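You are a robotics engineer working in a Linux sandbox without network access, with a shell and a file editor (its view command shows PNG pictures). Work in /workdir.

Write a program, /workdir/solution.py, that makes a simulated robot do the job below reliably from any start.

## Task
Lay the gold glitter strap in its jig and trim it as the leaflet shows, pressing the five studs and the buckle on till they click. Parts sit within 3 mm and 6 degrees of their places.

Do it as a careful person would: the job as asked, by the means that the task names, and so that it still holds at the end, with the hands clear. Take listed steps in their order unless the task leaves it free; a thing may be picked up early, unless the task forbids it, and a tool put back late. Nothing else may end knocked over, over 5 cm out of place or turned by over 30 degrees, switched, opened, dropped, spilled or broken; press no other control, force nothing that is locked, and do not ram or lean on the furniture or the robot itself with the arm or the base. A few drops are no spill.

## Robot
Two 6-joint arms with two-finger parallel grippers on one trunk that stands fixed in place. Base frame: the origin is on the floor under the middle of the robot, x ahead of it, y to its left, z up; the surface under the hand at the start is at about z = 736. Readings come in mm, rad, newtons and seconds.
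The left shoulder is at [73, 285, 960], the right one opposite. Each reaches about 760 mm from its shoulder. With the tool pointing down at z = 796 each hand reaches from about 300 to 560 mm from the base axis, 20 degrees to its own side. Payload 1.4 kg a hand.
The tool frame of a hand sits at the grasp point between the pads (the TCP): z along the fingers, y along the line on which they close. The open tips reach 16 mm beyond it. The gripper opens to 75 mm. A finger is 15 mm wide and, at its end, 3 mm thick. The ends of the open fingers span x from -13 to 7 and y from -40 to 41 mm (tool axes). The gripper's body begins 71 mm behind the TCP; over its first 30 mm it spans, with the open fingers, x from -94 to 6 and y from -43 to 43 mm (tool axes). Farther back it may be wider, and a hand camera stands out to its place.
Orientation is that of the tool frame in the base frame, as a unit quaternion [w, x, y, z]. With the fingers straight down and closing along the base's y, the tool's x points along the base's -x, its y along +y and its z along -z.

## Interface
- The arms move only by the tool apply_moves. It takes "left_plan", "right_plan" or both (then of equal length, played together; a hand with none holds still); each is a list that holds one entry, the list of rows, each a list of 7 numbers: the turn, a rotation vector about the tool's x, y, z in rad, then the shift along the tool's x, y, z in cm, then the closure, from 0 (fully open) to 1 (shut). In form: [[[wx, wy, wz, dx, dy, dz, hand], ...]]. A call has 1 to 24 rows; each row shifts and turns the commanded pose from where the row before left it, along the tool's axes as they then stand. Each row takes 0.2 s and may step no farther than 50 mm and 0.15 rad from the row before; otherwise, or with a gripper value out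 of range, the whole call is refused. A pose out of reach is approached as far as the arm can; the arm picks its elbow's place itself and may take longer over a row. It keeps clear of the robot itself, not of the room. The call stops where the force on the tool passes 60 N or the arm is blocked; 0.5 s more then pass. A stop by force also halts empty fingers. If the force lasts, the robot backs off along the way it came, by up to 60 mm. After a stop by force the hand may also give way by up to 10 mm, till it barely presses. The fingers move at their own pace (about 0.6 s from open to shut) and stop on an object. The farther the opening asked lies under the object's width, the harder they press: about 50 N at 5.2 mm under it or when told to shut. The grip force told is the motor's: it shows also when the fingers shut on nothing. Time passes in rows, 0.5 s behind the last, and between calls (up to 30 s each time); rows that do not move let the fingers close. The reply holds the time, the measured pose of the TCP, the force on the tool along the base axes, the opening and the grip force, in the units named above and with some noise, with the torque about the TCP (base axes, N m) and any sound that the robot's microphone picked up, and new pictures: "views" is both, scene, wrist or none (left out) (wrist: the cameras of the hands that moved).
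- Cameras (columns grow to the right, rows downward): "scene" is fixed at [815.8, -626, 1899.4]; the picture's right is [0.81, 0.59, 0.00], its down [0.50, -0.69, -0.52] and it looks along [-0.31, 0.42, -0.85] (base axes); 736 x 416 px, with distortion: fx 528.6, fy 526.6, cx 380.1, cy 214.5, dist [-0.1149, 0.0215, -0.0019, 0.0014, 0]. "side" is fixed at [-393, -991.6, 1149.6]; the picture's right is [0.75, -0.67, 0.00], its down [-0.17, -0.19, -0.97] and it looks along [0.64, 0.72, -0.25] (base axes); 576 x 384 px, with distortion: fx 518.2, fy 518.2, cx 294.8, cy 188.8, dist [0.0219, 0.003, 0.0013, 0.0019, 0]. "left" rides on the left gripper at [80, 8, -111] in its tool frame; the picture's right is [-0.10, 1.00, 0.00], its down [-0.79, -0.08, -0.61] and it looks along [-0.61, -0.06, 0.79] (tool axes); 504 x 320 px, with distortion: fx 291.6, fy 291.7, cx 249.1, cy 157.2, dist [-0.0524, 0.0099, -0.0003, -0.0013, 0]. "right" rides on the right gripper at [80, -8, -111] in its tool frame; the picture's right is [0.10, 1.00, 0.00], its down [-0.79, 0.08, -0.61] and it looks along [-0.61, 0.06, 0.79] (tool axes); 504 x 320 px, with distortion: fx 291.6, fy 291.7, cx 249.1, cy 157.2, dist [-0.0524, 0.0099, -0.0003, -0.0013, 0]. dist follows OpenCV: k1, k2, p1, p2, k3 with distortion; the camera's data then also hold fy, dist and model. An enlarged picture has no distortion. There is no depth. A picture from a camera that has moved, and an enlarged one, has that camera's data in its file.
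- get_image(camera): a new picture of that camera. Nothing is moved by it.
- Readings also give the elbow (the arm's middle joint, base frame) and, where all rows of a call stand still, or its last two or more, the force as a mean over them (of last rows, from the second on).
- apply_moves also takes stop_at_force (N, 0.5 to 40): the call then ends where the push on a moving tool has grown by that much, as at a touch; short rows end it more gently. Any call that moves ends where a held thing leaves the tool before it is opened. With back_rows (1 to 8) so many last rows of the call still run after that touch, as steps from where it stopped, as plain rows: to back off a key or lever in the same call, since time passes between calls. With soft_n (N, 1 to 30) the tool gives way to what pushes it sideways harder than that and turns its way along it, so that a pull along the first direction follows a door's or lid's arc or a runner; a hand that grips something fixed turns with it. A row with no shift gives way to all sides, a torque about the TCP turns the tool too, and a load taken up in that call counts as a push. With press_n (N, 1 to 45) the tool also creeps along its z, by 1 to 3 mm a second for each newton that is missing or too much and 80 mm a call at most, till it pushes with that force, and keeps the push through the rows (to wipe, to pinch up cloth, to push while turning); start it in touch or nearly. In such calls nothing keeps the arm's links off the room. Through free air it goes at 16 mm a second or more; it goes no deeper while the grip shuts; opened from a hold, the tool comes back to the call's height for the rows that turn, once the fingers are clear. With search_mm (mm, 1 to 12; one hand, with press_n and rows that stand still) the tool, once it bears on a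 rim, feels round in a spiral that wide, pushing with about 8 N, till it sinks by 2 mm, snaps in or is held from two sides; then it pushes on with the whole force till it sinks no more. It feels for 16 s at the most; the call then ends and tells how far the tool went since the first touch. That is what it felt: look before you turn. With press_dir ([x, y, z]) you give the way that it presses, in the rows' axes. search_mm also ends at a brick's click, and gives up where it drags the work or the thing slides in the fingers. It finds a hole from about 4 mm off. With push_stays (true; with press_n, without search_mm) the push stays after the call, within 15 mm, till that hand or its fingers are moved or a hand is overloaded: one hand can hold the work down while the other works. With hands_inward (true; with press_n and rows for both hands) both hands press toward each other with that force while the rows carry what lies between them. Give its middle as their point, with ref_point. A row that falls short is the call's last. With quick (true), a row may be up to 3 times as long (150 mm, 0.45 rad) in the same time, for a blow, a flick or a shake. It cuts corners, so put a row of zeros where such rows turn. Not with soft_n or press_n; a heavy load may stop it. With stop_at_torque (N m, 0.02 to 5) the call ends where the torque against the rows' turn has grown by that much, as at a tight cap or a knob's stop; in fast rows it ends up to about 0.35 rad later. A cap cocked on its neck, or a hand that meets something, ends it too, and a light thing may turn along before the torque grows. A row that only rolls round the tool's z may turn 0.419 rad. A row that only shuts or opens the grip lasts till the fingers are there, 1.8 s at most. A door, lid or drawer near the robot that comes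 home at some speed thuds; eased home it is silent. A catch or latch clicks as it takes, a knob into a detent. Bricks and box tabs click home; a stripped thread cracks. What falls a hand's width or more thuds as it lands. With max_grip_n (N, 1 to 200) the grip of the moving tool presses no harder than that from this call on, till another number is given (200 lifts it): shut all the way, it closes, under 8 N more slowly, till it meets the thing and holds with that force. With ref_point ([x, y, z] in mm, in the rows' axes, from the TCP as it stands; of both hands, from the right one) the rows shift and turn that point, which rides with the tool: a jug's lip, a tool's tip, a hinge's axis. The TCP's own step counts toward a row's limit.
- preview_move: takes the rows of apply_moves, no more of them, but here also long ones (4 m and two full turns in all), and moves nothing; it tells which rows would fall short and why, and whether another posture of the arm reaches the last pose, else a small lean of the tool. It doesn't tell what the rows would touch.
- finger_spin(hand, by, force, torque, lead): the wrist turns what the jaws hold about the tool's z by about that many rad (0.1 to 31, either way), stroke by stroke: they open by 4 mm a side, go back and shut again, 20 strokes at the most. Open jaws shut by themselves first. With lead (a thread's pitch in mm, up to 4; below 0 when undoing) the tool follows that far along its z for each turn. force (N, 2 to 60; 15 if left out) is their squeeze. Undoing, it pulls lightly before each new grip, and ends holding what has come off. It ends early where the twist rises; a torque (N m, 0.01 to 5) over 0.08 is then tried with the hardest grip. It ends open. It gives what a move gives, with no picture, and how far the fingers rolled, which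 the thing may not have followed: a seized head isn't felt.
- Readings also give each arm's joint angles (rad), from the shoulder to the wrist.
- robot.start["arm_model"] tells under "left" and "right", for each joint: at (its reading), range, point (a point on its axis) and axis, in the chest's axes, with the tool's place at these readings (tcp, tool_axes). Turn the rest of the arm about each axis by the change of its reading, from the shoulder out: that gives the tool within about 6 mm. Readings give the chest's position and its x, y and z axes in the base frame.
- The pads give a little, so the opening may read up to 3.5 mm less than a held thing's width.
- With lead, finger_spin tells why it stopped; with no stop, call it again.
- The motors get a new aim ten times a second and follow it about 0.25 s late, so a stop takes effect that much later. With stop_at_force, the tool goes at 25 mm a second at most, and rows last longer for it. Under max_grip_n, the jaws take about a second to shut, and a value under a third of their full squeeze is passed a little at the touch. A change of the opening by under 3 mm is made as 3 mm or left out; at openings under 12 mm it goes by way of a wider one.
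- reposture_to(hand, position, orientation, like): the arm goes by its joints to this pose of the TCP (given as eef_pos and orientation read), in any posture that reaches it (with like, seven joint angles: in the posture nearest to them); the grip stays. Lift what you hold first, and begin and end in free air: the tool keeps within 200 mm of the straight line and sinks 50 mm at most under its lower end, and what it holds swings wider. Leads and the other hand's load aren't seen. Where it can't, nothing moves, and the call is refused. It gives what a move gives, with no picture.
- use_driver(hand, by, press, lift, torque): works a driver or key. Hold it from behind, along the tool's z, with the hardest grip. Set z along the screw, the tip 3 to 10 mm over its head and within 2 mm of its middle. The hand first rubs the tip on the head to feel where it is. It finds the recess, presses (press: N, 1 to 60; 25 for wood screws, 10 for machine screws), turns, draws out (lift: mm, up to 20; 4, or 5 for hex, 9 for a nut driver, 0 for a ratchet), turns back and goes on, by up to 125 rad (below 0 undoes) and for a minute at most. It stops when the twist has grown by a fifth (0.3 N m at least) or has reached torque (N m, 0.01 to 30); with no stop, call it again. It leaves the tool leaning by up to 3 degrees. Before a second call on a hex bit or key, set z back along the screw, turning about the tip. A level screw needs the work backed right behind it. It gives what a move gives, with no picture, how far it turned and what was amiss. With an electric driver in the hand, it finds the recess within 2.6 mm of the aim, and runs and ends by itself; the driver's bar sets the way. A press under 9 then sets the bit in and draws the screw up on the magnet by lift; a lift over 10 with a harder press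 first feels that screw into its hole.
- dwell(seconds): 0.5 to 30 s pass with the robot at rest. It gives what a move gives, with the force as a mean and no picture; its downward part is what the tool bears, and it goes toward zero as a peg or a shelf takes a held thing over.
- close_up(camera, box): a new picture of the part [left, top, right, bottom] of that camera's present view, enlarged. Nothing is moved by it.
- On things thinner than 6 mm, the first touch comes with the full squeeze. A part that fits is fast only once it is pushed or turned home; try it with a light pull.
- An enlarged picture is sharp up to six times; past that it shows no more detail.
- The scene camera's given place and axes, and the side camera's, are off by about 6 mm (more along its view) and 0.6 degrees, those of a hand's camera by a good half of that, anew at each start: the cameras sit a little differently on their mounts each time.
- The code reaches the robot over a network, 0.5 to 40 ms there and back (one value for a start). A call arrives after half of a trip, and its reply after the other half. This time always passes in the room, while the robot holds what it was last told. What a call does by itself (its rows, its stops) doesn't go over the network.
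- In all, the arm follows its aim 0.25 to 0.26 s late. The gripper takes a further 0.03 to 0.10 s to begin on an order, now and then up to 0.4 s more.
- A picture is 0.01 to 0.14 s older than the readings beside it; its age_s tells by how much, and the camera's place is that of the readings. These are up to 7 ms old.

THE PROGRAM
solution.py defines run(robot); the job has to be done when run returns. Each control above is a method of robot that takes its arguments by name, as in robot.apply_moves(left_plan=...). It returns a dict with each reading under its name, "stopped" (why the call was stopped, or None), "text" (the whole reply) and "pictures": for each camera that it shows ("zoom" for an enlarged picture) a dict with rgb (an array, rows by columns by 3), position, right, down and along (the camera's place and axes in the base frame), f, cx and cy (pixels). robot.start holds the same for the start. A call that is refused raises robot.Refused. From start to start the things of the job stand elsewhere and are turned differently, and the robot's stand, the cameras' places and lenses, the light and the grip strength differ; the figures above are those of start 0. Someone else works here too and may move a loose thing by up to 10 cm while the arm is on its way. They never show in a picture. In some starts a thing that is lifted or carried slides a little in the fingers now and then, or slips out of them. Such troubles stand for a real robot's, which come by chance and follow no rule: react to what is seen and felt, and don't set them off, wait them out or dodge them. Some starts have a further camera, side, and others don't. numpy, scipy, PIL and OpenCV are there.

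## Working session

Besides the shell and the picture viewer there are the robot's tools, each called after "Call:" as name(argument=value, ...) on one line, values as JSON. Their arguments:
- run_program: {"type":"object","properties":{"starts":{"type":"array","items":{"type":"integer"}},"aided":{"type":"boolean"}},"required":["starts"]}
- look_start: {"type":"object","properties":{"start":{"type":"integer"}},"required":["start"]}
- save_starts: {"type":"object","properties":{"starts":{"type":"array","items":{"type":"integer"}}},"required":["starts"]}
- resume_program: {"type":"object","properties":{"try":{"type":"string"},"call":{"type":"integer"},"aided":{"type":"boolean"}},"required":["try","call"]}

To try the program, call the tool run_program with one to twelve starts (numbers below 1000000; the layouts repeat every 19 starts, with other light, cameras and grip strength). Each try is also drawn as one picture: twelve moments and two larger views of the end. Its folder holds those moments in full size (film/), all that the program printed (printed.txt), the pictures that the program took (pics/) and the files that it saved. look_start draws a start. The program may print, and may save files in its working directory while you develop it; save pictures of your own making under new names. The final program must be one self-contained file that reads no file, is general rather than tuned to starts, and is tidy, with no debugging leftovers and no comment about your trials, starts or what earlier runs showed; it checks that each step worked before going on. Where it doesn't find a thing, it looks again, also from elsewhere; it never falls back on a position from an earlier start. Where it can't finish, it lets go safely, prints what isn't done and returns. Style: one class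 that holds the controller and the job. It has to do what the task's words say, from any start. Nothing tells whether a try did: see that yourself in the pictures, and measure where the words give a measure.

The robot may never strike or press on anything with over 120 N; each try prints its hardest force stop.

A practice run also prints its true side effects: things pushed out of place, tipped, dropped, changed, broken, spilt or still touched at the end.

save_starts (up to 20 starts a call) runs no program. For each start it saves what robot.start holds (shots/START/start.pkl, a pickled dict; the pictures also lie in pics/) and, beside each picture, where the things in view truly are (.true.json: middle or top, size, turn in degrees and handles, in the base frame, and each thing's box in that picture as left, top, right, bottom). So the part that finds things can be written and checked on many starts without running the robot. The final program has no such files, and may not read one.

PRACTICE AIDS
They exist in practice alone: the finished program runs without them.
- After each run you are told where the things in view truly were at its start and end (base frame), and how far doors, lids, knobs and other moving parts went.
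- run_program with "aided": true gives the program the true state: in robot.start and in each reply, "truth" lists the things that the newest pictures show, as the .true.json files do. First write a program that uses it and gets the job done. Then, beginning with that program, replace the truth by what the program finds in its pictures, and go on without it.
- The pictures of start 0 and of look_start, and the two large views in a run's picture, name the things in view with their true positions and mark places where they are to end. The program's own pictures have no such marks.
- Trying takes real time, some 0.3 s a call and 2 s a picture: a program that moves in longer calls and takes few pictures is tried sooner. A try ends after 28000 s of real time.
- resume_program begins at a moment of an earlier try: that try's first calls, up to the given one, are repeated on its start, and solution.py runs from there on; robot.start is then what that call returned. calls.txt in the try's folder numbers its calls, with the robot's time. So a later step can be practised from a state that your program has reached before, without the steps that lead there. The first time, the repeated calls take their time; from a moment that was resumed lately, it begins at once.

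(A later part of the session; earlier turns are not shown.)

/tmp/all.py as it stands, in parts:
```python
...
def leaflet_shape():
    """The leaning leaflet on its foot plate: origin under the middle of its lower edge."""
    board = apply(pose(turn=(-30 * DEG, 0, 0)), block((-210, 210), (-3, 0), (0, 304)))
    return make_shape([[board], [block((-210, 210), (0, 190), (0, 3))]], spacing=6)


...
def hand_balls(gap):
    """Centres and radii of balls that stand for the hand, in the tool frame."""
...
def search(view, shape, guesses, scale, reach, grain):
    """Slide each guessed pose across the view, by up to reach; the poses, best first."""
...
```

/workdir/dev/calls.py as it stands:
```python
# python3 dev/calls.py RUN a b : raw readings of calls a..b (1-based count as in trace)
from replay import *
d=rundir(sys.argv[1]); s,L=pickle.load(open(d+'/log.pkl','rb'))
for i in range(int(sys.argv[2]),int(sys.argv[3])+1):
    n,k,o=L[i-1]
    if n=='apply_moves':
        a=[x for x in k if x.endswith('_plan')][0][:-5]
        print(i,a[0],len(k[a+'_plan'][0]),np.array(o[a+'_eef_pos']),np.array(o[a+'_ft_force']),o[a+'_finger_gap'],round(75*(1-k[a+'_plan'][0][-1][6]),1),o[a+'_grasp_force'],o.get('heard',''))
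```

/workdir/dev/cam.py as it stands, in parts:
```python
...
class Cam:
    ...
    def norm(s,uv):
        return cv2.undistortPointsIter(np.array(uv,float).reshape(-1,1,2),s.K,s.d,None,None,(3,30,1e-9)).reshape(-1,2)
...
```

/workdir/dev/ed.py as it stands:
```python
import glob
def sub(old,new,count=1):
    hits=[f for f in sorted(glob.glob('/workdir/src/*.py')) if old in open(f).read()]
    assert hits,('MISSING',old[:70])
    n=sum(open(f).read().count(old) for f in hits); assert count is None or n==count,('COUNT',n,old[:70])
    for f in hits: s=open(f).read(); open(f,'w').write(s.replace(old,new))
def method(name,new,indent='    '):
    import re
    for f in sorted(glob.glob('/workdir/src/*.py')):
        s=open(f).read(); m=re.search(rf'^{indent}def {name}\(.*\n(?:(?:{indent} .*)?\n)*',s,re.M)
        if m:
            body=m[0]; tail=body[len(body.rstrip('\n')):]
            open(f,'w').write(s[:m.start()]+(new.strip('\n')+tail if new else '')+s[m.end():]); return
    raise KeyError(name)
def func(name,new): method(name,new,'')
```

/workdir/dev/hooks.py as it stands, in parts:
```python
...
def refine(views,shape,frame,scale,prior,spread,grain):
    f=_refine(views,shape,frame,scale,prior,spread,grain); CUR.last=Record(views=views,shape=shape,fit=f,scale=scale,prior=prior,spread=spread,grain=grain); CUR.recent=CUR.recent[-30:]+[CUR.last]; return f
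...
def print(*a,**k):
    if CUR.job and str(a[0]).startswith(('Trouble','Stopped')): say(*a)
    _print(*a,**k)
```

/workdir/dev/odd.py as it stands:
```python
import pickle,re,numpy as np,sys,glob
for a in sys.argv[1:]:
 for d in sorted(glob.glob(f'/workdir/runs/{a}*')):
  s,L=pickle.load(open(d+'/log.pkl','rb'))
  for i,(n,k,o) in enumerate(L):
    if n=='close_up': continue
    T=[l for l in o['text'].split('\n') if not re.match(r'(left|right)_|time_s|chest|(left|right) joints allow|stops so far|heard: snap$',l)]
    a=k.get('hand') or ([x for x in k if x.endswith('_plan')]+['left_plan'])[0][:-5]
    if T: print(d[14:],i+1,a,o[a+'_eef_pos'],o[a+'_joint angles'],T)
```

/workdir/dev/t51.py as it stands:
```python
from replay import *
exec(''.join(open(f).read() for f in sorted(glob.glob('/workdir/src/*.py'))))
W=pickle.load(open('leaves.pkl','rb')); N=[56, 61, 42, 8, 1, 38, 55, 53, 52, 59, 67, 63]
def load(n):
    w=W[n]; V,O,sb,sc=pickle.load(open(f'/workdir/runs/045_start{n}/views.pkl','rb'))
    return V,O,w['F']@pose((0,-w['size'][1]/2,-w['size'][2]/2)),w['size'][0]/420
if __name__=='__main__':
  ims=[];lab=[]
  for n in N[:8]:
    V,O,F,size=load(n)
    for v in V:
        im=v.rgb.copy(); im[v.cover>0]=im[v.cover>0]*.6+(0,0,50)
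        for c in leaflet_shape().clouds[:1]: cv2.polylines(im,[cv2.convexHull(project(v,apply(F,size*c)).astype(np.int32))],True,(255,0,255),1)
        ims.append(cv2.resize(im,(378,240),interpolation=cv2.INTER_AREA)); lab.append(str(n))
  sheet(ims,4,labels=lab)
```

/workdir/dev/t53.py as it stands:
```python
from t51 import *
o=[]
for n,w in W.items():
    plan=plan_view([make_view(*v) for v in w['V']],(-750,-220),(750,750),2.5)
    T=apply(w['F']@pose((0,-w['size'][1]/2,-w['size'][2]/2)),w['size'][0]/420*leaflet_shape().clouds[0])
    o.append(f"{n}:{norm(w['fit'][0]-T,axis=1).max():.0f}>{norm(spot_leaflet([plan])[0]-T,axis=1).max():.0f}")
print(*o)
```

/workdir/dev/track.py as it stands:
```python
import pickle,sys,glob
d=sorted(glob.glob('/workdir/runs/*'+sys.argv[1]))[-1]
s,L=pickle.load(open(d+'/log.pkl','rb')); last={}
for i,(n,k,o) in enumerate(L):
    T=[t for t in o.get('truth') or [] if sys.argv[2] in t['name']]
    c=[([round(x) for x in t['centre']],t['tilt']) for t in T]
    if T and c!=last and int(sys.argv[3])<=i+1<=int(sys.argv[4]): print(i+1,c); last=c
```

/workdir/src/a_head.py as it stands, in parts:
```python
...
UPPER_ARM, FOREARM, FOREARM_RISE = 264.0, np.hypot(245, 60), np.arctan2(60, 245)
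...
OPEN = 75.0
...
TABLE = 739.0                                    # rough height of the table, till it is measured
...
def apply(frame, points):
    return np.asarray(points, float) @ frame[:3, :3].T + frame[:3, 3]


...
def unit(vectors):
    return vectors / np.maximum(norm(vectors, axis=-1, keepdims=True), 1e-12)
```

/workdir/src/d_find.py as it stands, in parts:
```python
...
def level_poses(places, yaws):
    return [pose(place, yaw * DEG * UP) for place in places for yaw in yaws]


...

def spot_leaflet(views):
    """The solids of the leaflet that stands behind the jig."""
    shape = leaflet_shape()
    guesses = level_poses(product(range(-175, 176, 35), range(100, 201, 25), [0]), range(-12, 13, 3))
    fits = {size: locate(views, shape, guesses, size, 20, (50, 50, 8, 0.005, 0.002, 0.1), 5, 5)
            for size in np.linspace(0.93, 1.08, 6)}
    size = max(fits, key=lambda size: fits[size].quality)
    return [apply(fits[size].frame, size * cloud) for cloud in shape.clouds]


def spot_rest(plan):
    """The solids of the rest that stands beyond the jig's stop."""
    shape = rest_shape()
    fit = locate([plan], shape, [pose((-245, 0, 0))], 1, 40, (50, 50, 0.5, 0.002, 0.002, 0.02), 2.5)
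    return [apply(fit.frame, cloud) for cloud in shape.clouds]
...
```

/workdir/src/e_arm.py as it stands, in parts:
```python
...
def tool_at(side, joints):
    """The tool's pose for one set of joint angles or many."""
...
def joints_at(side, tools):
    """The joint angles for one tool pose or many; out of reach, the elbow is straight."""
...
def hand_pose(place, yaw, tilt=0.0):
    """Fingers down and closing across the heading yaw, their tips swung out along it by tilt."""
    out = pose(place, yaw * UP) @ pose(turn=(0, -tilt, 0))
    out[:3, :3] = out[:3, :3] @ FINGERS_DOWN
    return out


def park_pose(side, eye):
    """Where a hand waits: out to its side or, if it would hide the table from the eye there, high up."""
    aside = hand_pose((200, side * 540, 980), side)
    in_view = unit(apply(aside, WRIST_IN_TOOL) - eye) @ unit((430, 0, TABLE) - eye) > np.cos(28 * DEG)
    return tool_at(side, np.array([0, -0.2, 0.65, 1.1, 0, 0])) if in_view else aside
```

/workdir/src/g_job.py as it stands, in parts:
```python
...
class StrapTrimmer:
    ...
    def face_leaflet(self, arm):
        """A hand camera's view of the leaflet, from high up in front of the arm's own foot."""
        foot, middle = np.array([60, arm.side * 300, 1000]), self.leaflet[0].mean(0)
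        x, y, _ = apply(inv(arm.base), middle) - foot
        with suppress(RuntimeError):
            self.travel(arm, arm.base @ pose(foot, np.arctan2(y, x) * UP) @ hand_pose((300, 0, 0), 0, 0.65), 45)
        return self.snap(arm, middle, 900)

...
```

```bash
cd /workdir/dev && cat > t57.py <<'EOF'
from t51 import *
np.set_printoptions(precision=0,suppress=True)
E={}
for f in glob.glob('/workdir/shots/*/start.pkl'): E[int(f.split('/')[-2])]=np.array(pickle.load(open(f,'rb'))['pictures']['scene']['position'])
for f in glob.glob('/workdir/runs/04*/log.pkl'): E[int(f.split('/')[-2].split('start')[1])]=np.array(pickle.load(open(f,'rb'))[0]['pictures']['scene']['position'])
table=np.array(list(product(range(230,660,30),range(-480,400,30),[TABLE])),float)
def hides(side,q,eye):
    T=tool_at(side,q); c,r=hand_balls(OPEN); c=apply(T,c)
    el=np.array([60+(20+UPPER_ARM*np.sin(q[1]))*np.cos(q[0]),side*300+(20+UPPER_ARM*np.sin(q[1]))*np.sin(q[0]),960+UPPER_ARM*np.cos(q[1])])
    c=np.r_[c,np.linspace(c[-1],el,6),np.linspace(el,(70,side*300,960),6)]; r=np.r_[r,[42]*12]
    d=norm(np.cross(unit(table-eye)[:,None],c-eye),axis=2); return 100*(d<r).any(1).mean()
print(tool_at(1,np.array([0, -0.2, 0.65, 1.1, 0, 0]))[:3,3],tool_at(1,np.array([1, -0.2, 0.65, 1.1, 0, 0]))[:3,3],joints_at(1,hand_pose((200,540,980),1))*100)
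for n,e in sorted(E.items()):
    for side in (1,-1):
        Q=[joints_at(side,hand_pose((200,side*540,980),side))]+[np.array([s*side, -0.2, 0.65, 1.1, 0, 0]) for s in (0,1,-.5)]+[np.array([1.5*side,*joints_at(side,hand_pose((200,side*540,980),side))[1:]])]
        H=np.array([hides(side,q,e) for q in Q]); up=park_pose(side,e)[2,3]>1100
        if H[0]>0 or up: print(n,side,e,H,'UP'*int(up))
print(len(E))
EOF
python3 t57.py
```

```text
[ 321.  300. 1426.] [ 201.  520. 1426.] [104.  19. 162. 133.   0.  -4.]
1 1 [ 200.  749. 1426.] [29.  0.  0.  0.  0.] UP
8 -1 [  -8. -706. 1327.] [ 52.   1.   2.   2. 100.] UP
35 -1 [  58. -820. 1338.] [66.  0.  0.  0. 36.] UP
38 1 [ 587. -899. 1779.] [0. 0. 0. 0. 0.] UP
38 -1 [ 587. -899. 1779.] [0. 0. 0. 0. 0.] UP
47 1 [ -13.  762. 1328.] [49.  2.  2.  2. 95.] UP
57 -1 [  82. -753. 1370.] [86.  0.  0.  0. 11.] UP
58 1 [  56.  645. 1488.] [41.  0. 20.  0.  0.] UP
67 -1 [  32. -226. 1737.] [ 0. 20.  3. 42.  0.] 
69 1 [ -30.  666. 1339.] [57.  6.  8.  7. 99.] 
81
```

```bash
cd /workdir/dev && python3 - <<'EOF'
from ed import *
func('park_pose','''
def park_pose(side, eye):
    """Where a hand waits: out to its side or high up, whichever hides less of the table from the eye."""
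    rays = unit(np.array(list(product(range(230, 660, 30), range(-450, 400, 30), [TABLE]))) - eye)
    centres, radii = hand_balls(OPEN)

    def shadow(tool):
        return (norm(np.cross(rays[:, None], apply(tool, centres) - eye), axis=2) < radii + 20).any(1).sum()

    return min(hand_pose((200, side * 540, 980), side), tool_at(side, np.array([0, -0.2, 0.65, 1.1, 0, 0])), key=shadow)
''')
func('spot_leaflet','''
def spot_leaflet(views):
    """The solids of the leaflet that stands on the table behind the jig."""
    shape, fits = leaflet_shape(), []
    guesses = level_poses(product(range(-175, 176, 35), range(100, 201, 25), [0]), range(-12, 13, 3))
    for size, view in product(np.linspace(0.93, 1.08, 6), views):
        for frame in search(view, shape, guesses, size, 20, 5)[:4]:
            frame[2, 3] = 0
            fits.append((refine(views, shape, frame, size, frame, (50, 50, 0.05, 0.002, 0.002, 0.1), 5), size))
    if not fits:
        return []
    fit, size = max(fits, key=lambda entry: entry[0].quality)
    return [apply(fit.frame, size * cloud) for cloud in shape.clouds]
''')
sub('''        foot, middle = np.array([60, arm.side * 300, 1000]), self.leaflet[0].mean(0)
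''','''        foot, middle = np.array([60, arm.side * 300, 1000]), np.array([0, 220, 130])
''')
sub("A hand camera's view of the leaflet, from high up in front of the arm's own foot.","A hand camera's view of what stands behind the jig, from high up in front of the arm's foot.")
EOF
python3 t57.py; python3 t53.py; grep -B14 -A8 "Trouble with the small" ../runs/046_start74/trace.txt | cut -c1-140 | tail -16
```

```text
[ 321.  300. 1426.] [ 201.  520. 1426.] [104.  19. 162. 133.   0.  -4.]
1 1 [ 200.  749. 1426.] [29.  0.  0.  0.  0.] UP
8 -1 [  -8. -706. 1327.] [ 52.   1.   2.   2. 100.] UP
35 -1 [  58. -820. 1338.] [66.  0.  0.  0. 36.] UP
47 1 [ -13.  762. 1328.] [49.  2.  2.  2. 95.] UP
57 -1 [  82. -753. 1370.] [86.  0.  0.  0. 11.] UP
58 1 [  56.  645. 1488.] [41.  0. 20.  0.  0.] UP
67 -1 [  32. -226. 1737.] [ 0. 20.  3. 42.  0.] 
69 1 [ -30.  666. 1339.] [57.  6.  8.  7. 99.] UP
81
39:17>31 40:17>18 41:17>16 42:48>48 43:15>15 44:7>7 45:6>7 46:6>7 48:9>8 49:10>10 50:4>3 1:20>28 35:10>10 38:17>17 47:12>12 51:9>9 52:12>4 53:6>6 54:11>11 55:15>5 56:92>94 57:9>10 8:20>19 58:9>9 59:5>5 60:9>8 61:89>87 62:5>5 63:7>7 64:8>13 65:20>20 66:8>22 67:9>9 68:11>11
235 PLAN small pink ring left 0.76 tilt 0 at [-47. 71. -0.] 0 halt None t 385.80
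239 see q 0.65 [-0.4 0.4 1.3 0. -0.1 0.1] sd 0.50
239 PLAN small pink ring left 2.79 tilt 0 at [ 7. 82. 1.] 0 halt None t 394.20
242 see q 0.61 [-0.5 0.7 2.1 0.3 0.1 0.1] sd 0.30
244 see q 0.58 [-2.2 5.8 1.9 0.3 0.1 0.2] sd 0.30
261 settle 10 [-2.5 -0.6 -2.8 -0.9 0.6 0.1]
262 see q 0.61 [ 2. -0.4 -0.1 0.1 0.1 0.7] sd 0.20
265 Trouble with the small pink ring: something keeps the hand from its place
265 BACKOFF
268 INSPECT strap
273 seat q 0.58 [ 0.4 -0.2 1.3 -0.1 -0.2 0. ] sd 0.10
275 see q 0.61 [ 1.4 0.2 -0.1 0.5 -0. -0.1] sd 0.10
275 -> 0 True [ 1.4 0.2 -0.1] -0.20
275 PLAN small pink ring left 3.02 tilt 20 at [ 7. 95. 6.] 1 halt None t 437.10
279 see q 0.63 [-0.6 -0.4 0.7 -0. -0. -0.1] sd 0.30
283 see q 0.59 [ 4.6 1.5 1.4 -0.1 0. -0.1] sd 0.30
```

```bash
cd /workdir/dev; python3 calls.py 046_start74 240 268; python3 track.py 046_start74 small 1 300; awk '$1>=283 && $1<=300' ../runs/046_start74/trace.txt | cut -c1-120; python3 odd.py 046 | cut -c1-250
```

```text
240 l 17 [559.1  77.9 801.8] [ 1.5 -1.1  0.1] 75.0 75.0 0.1 
243 l 5 [565.8  76.1 780.7] [ 1.7 -1.1 -0.3] 44.0 43.8 0.0 
245 l 8 [564.1  74.2 781.5] [-1.6  0.   0.6] 44.0 43.8 0.1 
246 l 3 [561.8  77.1 777.6] [-1.4  1.1  1.3] 44.0 43.8 0.1 
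247 l 2 [566.4  80.8 776.8] [-0.8 -0.9  0. ] 44.0 43.8 0.1 
248 l 2 [568.9  80.9 777.4] [-0.2 -0.6 -0.6] 44.0 43.8 0.0 
249 l 2 [564.3  80.7 764.4] [-1.3  0.9 -1.4] 44.0 43.8 0.1 
250 l 2 [575.7  76.4 795.3] [-2.   1.4  0.2] 44.0 43.8 0.1 
251 l 2 [569.9  81.1 784.6] [-1.1  0.9  1.2] 44.0 43.8 0.0 
252 l 2 [570.5  80.4 766.8] [-1.2  0.8  1.6] 44.0 43.8 0.0 
253 l 2 [565.7  79.3 761. ] [-1.   0.3  2.2] 44.0 43.8 0.1 
254 l 2 [566.8  80.7 761.2] [-1.1  0.3  2.6] 44.0 43.8 0.2 
255 l 2 [566.2  81.2 762. ] [-2.4  0.9  1.6] 44.0 43.8 0.1 
256 l 2 [565.9  77.6 764.5] [-1.3  0.7  0.1] 44.0 43.8 0.0 
257 l 2 [564.6  75.8 764.7] [-0.5 -1.1 -0.1] 44.0 43.8 0.1 
258 l 2 [567.8  78.2 764.9] [-0.3 -0.7  0.3] 44.0 43.8 0.1 
259 l 2 [568.6  78.5 764.2] [-0.8  0.3  1.1] 44.0 43.8 0.1 
260 l 2 [570.9  82.9 762.9] [-0.5 -0.4  1.7] 44.0 43.8 0.1 
261 l 2 [569.8  80.5 765.1] [-1.1  0.6 -0.6] 44.0 43.8 0.0 
263 l 2 [564.3  80.3 763.4] [ 2.9 -0.8  1.1] 44.0 43.8 0.0 
264 l 2 [566.3  77.8 763.5] [-0.6  1.  -0.2] 44.0 43.8 0.0 
265 l 2 [570.9  70.3 774.6] [-1.6  1.3  2.3] 44.0 43.8 0.0 
266 l 5 [564.7  76.8 763.9] [1.6 0.5 0.5] 44.0 43.8 0.0 
267 l 12 [553.5  85.6 798.8] [-2.9  1.7  0.9] 44.0 43.8 0.0 
1 [([548, 139, 740], 0)]
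236 [([557, 84, 740], 0)]
252 [([556, 84, 742], 7)]
253 [([557, 83, 740], 0)]
256 [([556, 83, 740], 0)]
257 [([555, 84, 740], 0)]
263 [([554, 84, 740], 0)]
267 [([553, 85, 740], 0)]
280 [([556, 83, 740], 0)]
297 [([556, 84, 741], 0)]
298 [([556, 84, 783], 0)]
300 [([475, 78, 813], 1)]
283 see q 0.59 [ 4.6 1.5 1.4 -0.1 0. -0.1] sd 0.30
294 see q 0.63 [-0.6 0.3 -0.4 0. 0.1 0.1] sd 0.30
296 settle 2 [ 0.3 -0. -0.5 0.6 -0.5 0.1]
297 gap 28.60 52.70
299 load q 0.58 [ 0.2 0.1 0.5 -0.1 0. 0. ] sd 0.40 alt 0.58
046_start70 460 right [390.5, 24.5, 848.4] [0.799, 0.89, 0.0, 1.054, 1.131, 1.433, -0.869] ['stopped in row 16 (right hand): the held thing left the tool; the commanded pose is now the measured one']
046_start74 538 left [474.0, 26.4, 788.1] [0.677, 1.033, 0.0, 1.051, 0.983, 1.6, -1.253] ["left hand out of reach, approached as far as the arm can: row 1 (row 1: the arm can't take that pose from this posture; short by 0.0 mm and 0.052 rad)"]
046_start74 660 left [474.2, 2.5, 789.1] [0.614, 0.899, 0.0, 1.3, 0.572, 1.436, -0.431] ["left hand out of reach, approached as far as the arm can: row 1 (row 1: the arm can't take that pose from this posture; short by 0.0 mm and 0.07 rad)"]
```

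```bash
cd /workdir && wc -l src/*.py && cat dev/mk.sh && ls
```

```text
   99 src/a_head.py
  174 src/b_shapes.py
  173 src/c_vision.py
  143 src/d_find.py
   54 src/e_arm.py
   66 src/f_kinds.py
  455 src/g_job.py
  433 src/h_job.py
 1597 total
cd /workdir; cat src/*.py dev/wrap.py > solution.py; python3 -c "import ast;ast.parse(open('solution.py').read())"; mkdir -p bak; cat src/*.py > bak/$(date +%d%H%M).py
bak
dev
pics
runs
shots
solution.py
src
start0
```

```bash
cd /workdir && cat src/a_head.py src/b_shapes.py src/c_vision.py
```

```text
"""Lay the glitter strap in its jig and trim it as the leaflet shows.

Lengths are in mm, angles in rad, forces in N. A pose is a 4 x 4 matrix.
"""
import re
from contextlib import suppress
from itertools import product
from types import SimpleNamespace as Record

import cv2
import numpy as np
from numpy.linalg import inv, norm
from scipy import ndimage
from scipy.optimize import least_squares
from scipy.spatial import ConvexHull
from scipy.spatial.transform import Rotation

DEG = np.pi / 180
UP = np.array([0.0, 0.0, 1.0])
LEVER = np.array([1, 1, 1, 100, 100, 100])       # makes a twist's turn count like a shift
GOOD_FIT = 0.22                                  # share of a shape's outline that has to lie on edges
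PLAN_PIXEL = 0.7                                 # size of a pixel in a plan of the table
GOLD = [(-0.9, 2), (0, 0.5), (0.15, 3)]          # lightness, redness and yellowness of a stud's side

# The work at its nominal size; one measured factor scales all of it.
BED = 22.0                                       # top of the jig's bed
STRAP_TOP, SHORT_TOP, TALL_TOP = 4.0, 11.0, 27.5  # top of the strap, its short posts, its tall post
POSTS = np.array([(14, 0), (-26, 0), (54, 0), (-50, 0), (78, 0), (-88, -11), (-88, 11)], float)

# The robot. Joints: swing, shoulder, elbow, wrist pitch, wrist sway, roll.
JOINT_LOW = np.array([-1.8, -1.53, 0.28, -1.53, -1.53, -2.05])
JOINT_HIGH = np.array([1.8, 2.05, 3.04, 1.53, 1.53, 2.05])
JOINT_SPARE = np.array([0.2, 0.25, 0.22, 0.05, 0.53, 0.07])  # what a planned pose leaves of the range
JOINT_EASE = np.array([0.1, 0.1, 0.5, 0.15, 0.6, 0.2])  # with less than this left besides, a joint works worse
JOINT_STIFFNESS = np.array([80e3, 80e3, 80e3, 10e3, 10e3, 10e3])  # N mm per rad
UPPER_ARM, FOREARM, FOREARM_RISE = 264.0, np.hypot(245, 60), np.arctan2(60, 245)
WRIST_DROP, WRIST_IN_TOOL = 74.0, np.array([-44.0, 0.0, -166.3])
FINGERS_DOWN = np.diag([-1.0, 1.0, -1.0])
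FINGER_FRONT = 7.0
OPEN = 75.0
BETWEEN_TIPS = np.array([0.0, 0.0, 10.0])
TUCKED = np.array([(0, 0.3, 1.6, 1.0, 0, 0), (0, -0.15, 2.1, 1.2, 0, 0)])  # the arm drawn up, and drawn in
LIFT_LEAD = np.array([0, -0.017, -0.009, 0.007, 0, 0])  # what the joints' friction takes from a lift
BODY = [((-100, 190), (-455, 455), (790, 895)), ((0, 125), (255, 345), (885, 1030)),
        ((0, 125), (-345, -255), (885, 1030))]   # the robot's plate and the feet of its arms
LIFT = 45.0                                      # height from which the hand comes down on a thing
TABLE = 739.0                                    # rough height of the table, till it is measured
TABLE_TOP = (-460, -220), (420, 300)             # the part of it that is searched, in the jig's frame
FINGER = ((16, -8, 2.8), (-5, -23, 6.5), (-58, -94, 31), (-72, -94, 31))  # z, back, thickness


# ---------------------------------------------------------------- poses

def pose(place=(0, 0, 0), turn=(0, 0, 0)):
    """The pose with this place and rotation vector."""
    out = np.eye(4)
    out[:3, :3] = cv2.Rodrigues(np.array(turn, float))[0]
    out[:3, 3] = place
    return out


def apply(frame, points):
    return np.asarray(points, float) @ frame[:3, :3].T + frame[:3, 3]


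def nudged(frame, twist):
    """The pose shifted by twist[:3] and turned about its own place by twist[3:]."""
    out = pose(frame[:3, 3] + twist[:3], twist[3:6])
    out[:3, :3] = out[:3, :3] @ frame[:3, :3]
    return out


def twist_between(first, second):
    """The twist that nudges the first pose into the second."""
    turn = Rotation.from_matrix(second[:3, :3] @ first[:3, :3].T).as_rotvec()
    return np.r_[second[:3, 3] - first[:3, 3], turn]


def apart(first, second):
    """How far two poses lie apart, with a degree counting as about a millimetre."""
    return norm(twist_between(first, second) * (1, 1, 1, 60, 60, 60))


def raised(frame, height):
    return pose(height * UP) @ frame


def heading(frame):
    return np.arctan2(frame[1, 0], frame[0, 0])


def lean(frame):
    return np.arccos(np.clip(frame[..., 2, 2], -1, 1))


def unit(vectors):
    return vectors / np.maximum(norm(vectors, axis=-1, keepdims=True), 1e-12)


# ---------------------------------------------------------------- shapes of the things

def circle(radius, z, at=(0, 0), count=24):
    angle = np.arange(count) * 2 * np.pi / count
    return np.c_[at[0] + radius * np.cos(angle), at[1] + radius * np.sin(angle), np.full(count, z)]


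def lathe(profile, at=(0, 0), count=24):
    """Corners of a round body with this (radius, height) profile."""
    return np.vstack([circle(radius, z, at, count) for radius, z in profile])


def block(xs, ys, zs, bevel=0.0):
    corners = np.array(list(product(xs, ys, zs)), float)
    inward = -bevel * np.sign(corners - corners.mean(0))
    return np.vstack([corners + inward * (1 - axis) for axis in np.eye(3)])


def solids_of(clouds):
    """The face planes of the convex hulls of some point clouds."""
    planes = [np.unique(ConvexHull(cloud).equations.round(5), axis=0) for cloud in clouds]
    return Record(planes=np.vstack(planes), first=np.cumsum([0] + [len(p) for p in planes[:-1]]))


def outside(solids, points):
    """About how far each point lies outside the nearest solid."""
    heights = points @ solids.planes[:, :3].T + solids.planes[:, 3]
    return np.maximum.reduceat(heights, solids.first, axis=1).min(1)


def hidden(solids, points, eye):
    """Whether a solid stands between each point and the eye."""
    heights = points @ solids.planes[:, :3].T + solids.planes[:, 3] + 0.05
    slopes = (eye - points) @ solids.planes[:, :3].T + 1e-9
    crossing = -heights / slopes
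    enters = np.maximum.reduceat(np.where(slopes < 0, crossing, 0), solids.first, axis=1)
    leaves = np.minimum.reduceat(np.where(slopes > 0, crossing, 1), solids.first, axis=1)
    return (np.maximum(enters, 0) < np.minimum(leaves, 1)).any(1)


def edge_samples(start, end, normals, drawn, spacing):
    """Rows of place, direction, the two face normals, 'always shows' and length, along an edge."""
    length = norm(end - start)
    count = max(1, round(length / spacing))
    return [np.r_[start + (end - start) * (i + 0.5) / count, (end - start) / length, *normals,
                  drawn, length / count] for i in range(count)]


def make_shape(bodies, lines=(), spacing=1.0, creases=False):
    """A thing as a camera sees it: the outlines of its bodies, and closed lines on its top.

    Each body is a list of convex point clouds that are fused.
    """
    rows = []
    for body in bodies:
        for index, cloud in enumerate(body):
            hull = ConvexHull(cloud)
            normals, found = hull.equations[:, :3], []
            for face, neighbours in enumerate(hull.neighbors):
                for corner, other in enumerate(neighbours):
                    if face < other and normals[face] @ normals[other] < 0.9999:
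                        ends = cloud[np.delete(hull.simplices[face], corner)]
                        drawn = creases and normals[face] @ normals[other] < 0.85
                        found += edge_samples(*ends, normals[[face, other]], drawn, spacing)
            found = np.array(found)
            if len(body) > 1:
                found = found[outside(solids_of(body[:index] + body[index + 1:]), found[:, :3]) > 0.02]
            rows += list(found)
    for line in lines:
        for ends in zip(line, np.roll(line, 1, axis=0)):
            rows += edge_samples(*ends, (UP, UP), 1, spacing)
    rows = np.array(rows)
    clouds = [cloud for body in bodies for cloud in body]
    return Record(points=rows[:, :3], along=rows[:, 3:6], faces=rows[:, 6:12].reshape(-1, 2, 3),
                  drawn=rows[:, 12] > 0, length=rows[:, 13], solids=solids_of(clouds), clouds=clouds)


def joined(shape, others, covers):
    """A shape together with others, each given with its place on it, and with clouds that only hide."""
    pieces = [(shape, 0)] + others
    clouds = [cloud + place for piece, place in pieces for cloud in piece.clouds] + covers
    edges = {key: np.concatenate([vars(piece)[key] for piece, _ in pieces])
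             for key in ("along", "faces", "drawn", "length")}
    return Record(points=np.vstack([piece.points + place for piece, place in pieces]), solids=solids_of(clouds),
                  clouds=clouds, **edges)


def jig_shape():
    """The jig: origin under its middle, x from the blue stop toward the strap's round end."""
    pins = [(x, side * y) for x, y in ((-108, 25), (66, 25), (109, 18.1)) for side in (-1, 1)]
    clouds = [block((-135, 135), (-40, 40), (0, 10), 1.1), block((-116, 111.7), (-14.6, 14.6), (10, BED)),
              block((-128, -116), (-24, 24), (10, 26), 1.0)]
    clouds += [block((side * 135, side * 156.5), (-11.8, 11.8), (0, 2.3)) for side in (-1, 1)]
    clouds += [lathe([(4, 10), (4, 24), (2, 26)], at, 16) for at in pins]
    return make_shape([[cloud] for cloud in clouds], spacing=2)


def rest_shape():
    """The wooden rest beside the jig: a bar between two cross pieces."""
    clouds = [block((-30, 30), (y - 6, y + 6), (0, 16)) for y in (-70, 70)]
    return make_shape([[cloud] for cloud in clouds + [block((-8, 8), (-64, 64), (0, 6))]], spacing=3)


def leaflet_shape():
    """The leaning leaflet on its foot plate: origin under the middle of its lower edge."""
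    board = apply(pose(turn=(-30 * DEG, 0, 0)), block((-210, 210), (-3, 0), (0, 304)))
    return make_shape([[board], [block((-210, 210), (0, 190), (0, 3))]], spacing=6)


def strap_shape():
    """The strap with its posts and their dark washers: origin under its middle."""
    angle = np.linspace(-90, 90, 11) * DEG
    rim = np.r_[np.c_[84.8 + 30 * np.cos(angle), 20 * np.sin(angle)], [(-115, 20), (-115, -20)]]
    clouds = [np.array([(x * (1 - inset / 115), y * (1 - inset / 20), z)
                        for x, y in rim for z, inset in ((0, 0), (3, 0), (STRAP_TOP, 1))])]
    clouds += [lathe([(2.5, STRAP_TOP), (2.5, top - 1.5), (1.55, top)], at, 12)
               for at, top in zip(POSTS, [TALL_TOP] + [SHORT_TOP] * 6)]
    washers = [circle(5.07, STRAP_TOP + 0.08, at) for at in POSTS]
    return make_shape([[cloud] for cloud in clouds], washers + [post[-12:] for post in clouds[1:]], 1.5)


def ring_shape(radius):
    petal = 0.362 * radius
    profile = [(petal - 1.6, 0), (petal, 1.5), (petal, 6.3), (petal - 1.6, 8)]
    petals = [lathe(profile, at[:2], 20) for at in circle(radius - petal, 0, count=6)]
    return make_shape([petals + [lathe([(0.6 * radius, 0), (0.6 * radius, 8)])]],
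                      [circle(4.7, 8)], creases=True)


def stud_shape(head):
    hole = lathe([(2.9, -0.05), (2.9, 0)])
    return make_shape([[lathe([(7.5, 0), (7.5, 8)], count=36)], [lathe(head)], [hole]], spacing=0.7, creases=True)


def buckle_shape():
    rim = [lathe([(5, 0), (6, 1), (6, 6.95), (5, 8)], at, 16) for at in product((-11, 11), (-17, 17))]
    slot = np.array([(4.5, -18, 8), (13, -18, 8), (13, 18, 8), (4.5, 18, 8)])
    holes = [circle(4, 8, (0, y)) for y in (-11, 11)]
    return make_shape([[np.vstack(rim)]], holes + [slot, slot * (-1, 1, 1)], creases=True)


def finger_clouds(gap, levels=FINGER):
    """The two fingers at this opening, as convex slices in the tool frame."""
    return [np.array([(x, side * (gap / 2 + y), z) for z, back, thick in pair
                      for x in (back, FINGER_FRONT) for y in (0.3, thick)])
            for side in (-1, 1) for pair in zip(levels, levels[1:])]


def hand_balls(gap):
    """Centres and radii of balls that stand for the hand, in the tool frame."""
    levels, balls = np.array(FINGER, float)[::-1], []
    for z in (16, 13, 9, 4, -2, -10, -20, -35, -58):
        back, thick = (np.interp(z, levels[:, 0], levels[:, column]) for column in (1, 2))
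        balls += [(x, side * (gap + thick) / 2, z, thick / 2)
                  for x in np.linspace(back + thick / 2, FINGER_FRONT - thick / 2, 5) for side in (-1, 1)]
    balls += [(x, y, z, 22) for x, y, z in product((-78, -44, -10), (-30, 0, 30), (-88, -125))]
    balls += [(85, 0, -120, 36), (40, 0, -125, 25), (-44, 0, -170, 50), (-44, 0, -235, 55)]
    return np.array(balls)[:, :3], np.array(balls)[:, 3]


def clearance(clouds, centres, radii, enough, floor=True):
    """How far each set of balls keeps from these convex clouds and from the table, up to enough."""
    room = np.minimum(centres[..., 2] - radii + (6 if floor else np.inf), enough)
    radii = np.broadcast_to(radii, room.shape)
    low, high = centres - (radii + enough)[..., None], centres + (radii + enough)[..., None]
    lowest, highest = low.reshape(-1, 3).min(0), high.reshape(-1, 3).max(0)
    for cloud in clouds:
        if (highest > cloud.min(0)).all() and (lowest < cloud.max(0)).all():
            near = ((high > cloud.min(0)) & (low < cloud.max(0))).all(-1)
            if near.any():
                room[near] = np.minimum(room[near], outside(solids_of([cloud]), centres[near]) - radii[near])
    return room.min(-1)


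# ---------------------------------------------------------------- fitting shapes to pictures

def tones_of(rgb):
    """The logarithms of the colours, with their hue stressed over their lightness."""
    tones = np.log(rgb.astype(np.float32) + 30)
    return 3 * tones - 2 * tones.mean(2, keepdims=True)


def make_view(picture, camera):
    """An undistorted picture with the pose of its camera."""
    rgb = picture["rgb"]
    return Record(rgb=rgb, camera=camera, f=picture["f"], middle=np.array([picture["cx"], picture["cy"]]),
                  size=np.array(rgb.shape[1::-1]), tones=tones_of(rgb), cover=np.zeros(rgb.shape[:2], np.uint8))


def camera_of(picture):
    axes = np.array([picture["right"], picture["down"], picture["along"]]).T
    return pose(picture["position"], Rotation.from_matrix(axes).as_rotvec())


def project(view, points):
    seen = apply(inv(view.camera), points)
    return view.middle + view.f * seen[..., :2] / np.maximum(seen[..., 2:], 1)


def on_level(view, pixels, z):
    """Where the rays through these pixels meet the height z."""
    flat = (np.asarray(pixels, float) - view.middle) / view.f
    rays = np.concatenate([flat, np.ones_like(flat[..., :1])], -1) @ view.camera[:3, :3].T
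    return view.camera[:3, 3] + rays * (z - view.camera[2, 3]) / np.minimum(rays[..., 2:], -1e-3)


def sample(image, pixels):
    pixels = np.clip(pixels, -9, 9999).astype(np.float32)
    return cv2.remap(image, pixels[..., 0], pixels[..., 1], cv2.INTER_LINEAR, None, cv2.BORDER_REPLICATE)


def plan_view(views, low, high, pixel):
    """The table between two corners, put together from views of one place as if seen straight down."""
    eye = views[0].camera[:3, 3]
    xs, ys = np.arange(low[0], high[0], pixel), np.arange(high[1], low[1], -pixel)
    ground = np.dstack([*np.meshgrid(xs, ys), np.zeros((len(ys), len(xs)))])
    rgb, cover = np.zeros(ground.shape, np.uint8), np.ones(ground.shape[:2], np.uint8)
    for view in views:
        pixels = project(view, ground)
        shown = in_sight(view, pixels, 1)
        rgb[shown], cover[shown] = sample(view.rgb, pixels)[shown], 0
    plan = make_view(dict(rgb=rgb, f=eye[2] / pixel, cx=(eye[0] - xs[0]) / pixel, cy=(ys[0] - eye[1]) / pixel),
                     pose(eye, (np.pi, 0, 0)))
    plan.cover = cover
    return plan


def in_sight(view, pixels, border=3):
    """Whether pixels lie in the picture and aren't covered by the fingers or what they hold."""
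    nearest = np.clip(pixels, border, view.size - 1 - border)
    index = nearest.round().astype(int)
    return (nearest == pixels).all(-1) & (view.cover[index[..., 1], index[..., 0]] == 0)


def cover(view, clouds, margin):
    """Mark what these convex point clouds hide in a view, and a margin round it."""
    for cloud in clouds:
        rim = cv2.convexHull(np.clip(project(view, cloud), -3e4, 3e4).astype(np.int32))
        width = 2 * margin * view.f / norm(cloud - view.camera[:3, 3], axis=1).mean()
        cv2.fillConvexPoly(view.cover, rim, 1)
        cv2.polylines(view.cover, [rim], True, 1, int(width) + 1)


def outline(view, shape, frame, scale, most=500):
    """The edge points of a shape that show in a view, with their pixels and normals."""
    eye = apply(inv(frame), view.camera[:3, 3]) / scale
    facing = np.einsum("nkj,nj->nk", shape.faces, eye - shape.points) > 0
    index = np.flatnonzero((facing[:, 0] != facing[:, 1]) | (shape.drawn & facing[:, 0]))
    whole = shape.length[index].sum()
    index = index[in_sight(view, project(view, apply(frame, scale * shape.points[index])))]
    share = shape.length[index].sum() / whole
    index = index[::len(index) // most + 1]
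    if len(index):
        index = index[~hidden(shape.solids, shape.points[index], eye)]
    points = scale * shape.points[index]
    pixels = project(view, apply(frame, points))
    along = unit(project(view, apply(frame, points + 0.01 * shape.along[index])) - pixels)
    weight = np.sqrt(shape.length[index])
    sector = (np.angle(along @ (1, 1j)) * 12 / np.pi).round().astype(int) % 12
    crowd = ndimage.convolve1d(np.bincount(sector, weight, 12), (0.5, 1, 0.5), mode="wrap")
    weight = weight / (0.3 + crowd[sector] / (crowd.mean() + 1e-9))  # long edges mustn't outvote the rest
    return Record(points=points, pixels=pixels, along=along, across=along[:, ::-1] * (1, -1),
                  weight=weight, share=share)


def edge_field(view, shrink):
    """The direction of the edge at each pixel of the shrunk picture, as a doubled angle."""
    tones = cv2.GaussianBlur(view.tones, (0, 0), max(1.0, 0.7 * shrink))
    grid = np.dstack(np.meshgrid(*[np.arange(0, side, shrink) for side in view.size]))
    down, right = np.gradient(sample(tones, grid), axis=(0, 1))
    slope = right + 1j * down
    field = (slope ** 2).sum(2) / ((np.abs(slope) ** 2).sum(2) + 0.05 ** 2)
    return (field * in_sight(view, grid, 0)).astype(np.complex64)


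def search(view, shape, guesses, scale, reach, grain):
    """Slide each guessed pose across the view, by up to reach; the poses, best first."""
    distance = norm(guesses[0][:3, 3] - view.camera[:3, 3])
    per_mm = view.f / max(apply(inv(view.camera), guesses[0][:3, 3])[2], 0.6 * distance)
    shrink = max(1.0, grain * per_mm)
    span = int(np.ceil(reach * per_mm / shrink))
    windows = np.lib.stride_tricks.sliding_window_view(
        np.pad(edge_field(view, shrink), span + 1), (2 * span + 1,) * 2)
    found = []
    for guess in guesses:
        edge = outline(view, shape, guess, scale, 250)
        if len(edge.points) < 15:
            continue
        cells = (edge.pixels / shrink).round().astype(int) + 1
        wanted = np.conj(edge.across @ (1, 1j)) ** 2 * edge.weight / edge.weight.sum()
        scores = np.tensordot(wanted.astype(np.complex64), windows[cells[:, 1], cells[:, 0]], 1).real
        shift = (np.array(np.unravel_index(scores.argmax(), scores.shape))[::-1] - span) * shrink
        depth = np.median(apply(inv(view.camera) @ guess, edge.points)[:, 2])
        found.append((scores.max(), pose(view.camera[:3, :2] @ shift * depth / view.f) @ guess))
    return [frame for _, frame in sorted(found, key=lambda entry: -entry[0])]


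def nearest_edges(view, edge, span):
    """For each outline point, the offset of the likeliest edge across it, and how clear that is."""
    steps = np.arange(-span - 2, span + 3)
    lines = edge.pixels[:, None] + steps[:, None] * edge.across[:, None]
    strips = [sample(view.tones, lines + k * edge.along[:, None]) for k in range(-3, 4)]
    slope = norm(ndimage.gaussian_filter1d(np.mean(strips, 0), 1.0, axis=1, order=1), axis=2)
    askew = norm(ndimage.gaussian_filter1d(sum(strips[4:]) - sum(strips[:3]), 1.0, axis=1), axis=2) / 12
    before, here, after = slope[:, 1:-3], slope[:, 2:-2], slope[:, 3:-1]
    clear = here ** 2 / (here ** 2 + (3 * askew[:, 2:-2]) ** 2 + 0.03 ** 2) * (here >= before) * (here > after)
    best = (clear * np.sqrt(here) * np.exp(-(steps[2:-2] / span) ** 2)).argmax(1)
    before, here, after, clear = (a[np.arange(len(best)), best] for a in (before, here, after, clear))
    return best - span + np.clip(0.5 * (after - before) / (2 * here - before - after + 1e-9), -1, 1), clear


def refine(views, shape, frame, scale, prior, spread, grain):
    """Fit a pose to the edges in the views; it is held to the prior within spread (mm, rad)."""
    fit = Record(frame=frame, quality=0.0, share=0.0, doubt=np.diag(np.square(spread)))
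    stiffness = np.diag(1 / np.square(spread))
    for width in grain * np.array([3, 3, 2, 2, 1.4, 1, 1, 0.7, 0.7]):
        normal, pull = stiffness.copy(), stiffness @ twist_between(frame, prior)
        met = total = share = 0
        for view in views:
            edge = outline(view, shape, frame, scale)
            if len(edge.points) < 15:
                continue
            points = apply(frame, edge.points)
            depth = apply(inv(view.camera), points)[:, 2]
            span = max(2, round(width * view.f / np.median(depth)))
            offset, clear = nearest_edges(view, edge, span)
            sideways = ((edge.pixels - view.middle) * edge.across).sum(1)
            shift = np.c_[view.f * edge.across, -sideways] / depth[:, None] @ view.camera[:3, :3].T
            rows = np.c_[shift, np.cross(points - frame[:3, 3], shift)]
            weight = edge.weight * clear / (1 + (offset / (0.45 * span)) ** 2) ** 2
            normal += 0.3 * rows.T @ (rows * weight[:, None])
            pull += 0.3 * rows.T @ (weight * offset)
            met, total, share = met + weight.sum(), total + edge.weight.sum(), share + edge.share
        if not total:
            break
        frame = nudged(frame, np.linalg.solve(normal, pull))
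        fit = Record(frame=frame, quality=met / total, share=share, doubt=inv(normal))
    return fit


def locate(views, shape, guesses, scale, reach, spread, grain, tries=3):
    """The best fit of a shape near any of the guessed poses."""
    found = [frame for view in views for frame in search(view, shape, guesses, scale, reach, grain)[:tries]]
    fits = [refine(views, shape, frame, scale, frame, spread, grain) for frame in found + guesses[:1]]
    return max(fits, key=lambda fit: fit.quality)
```

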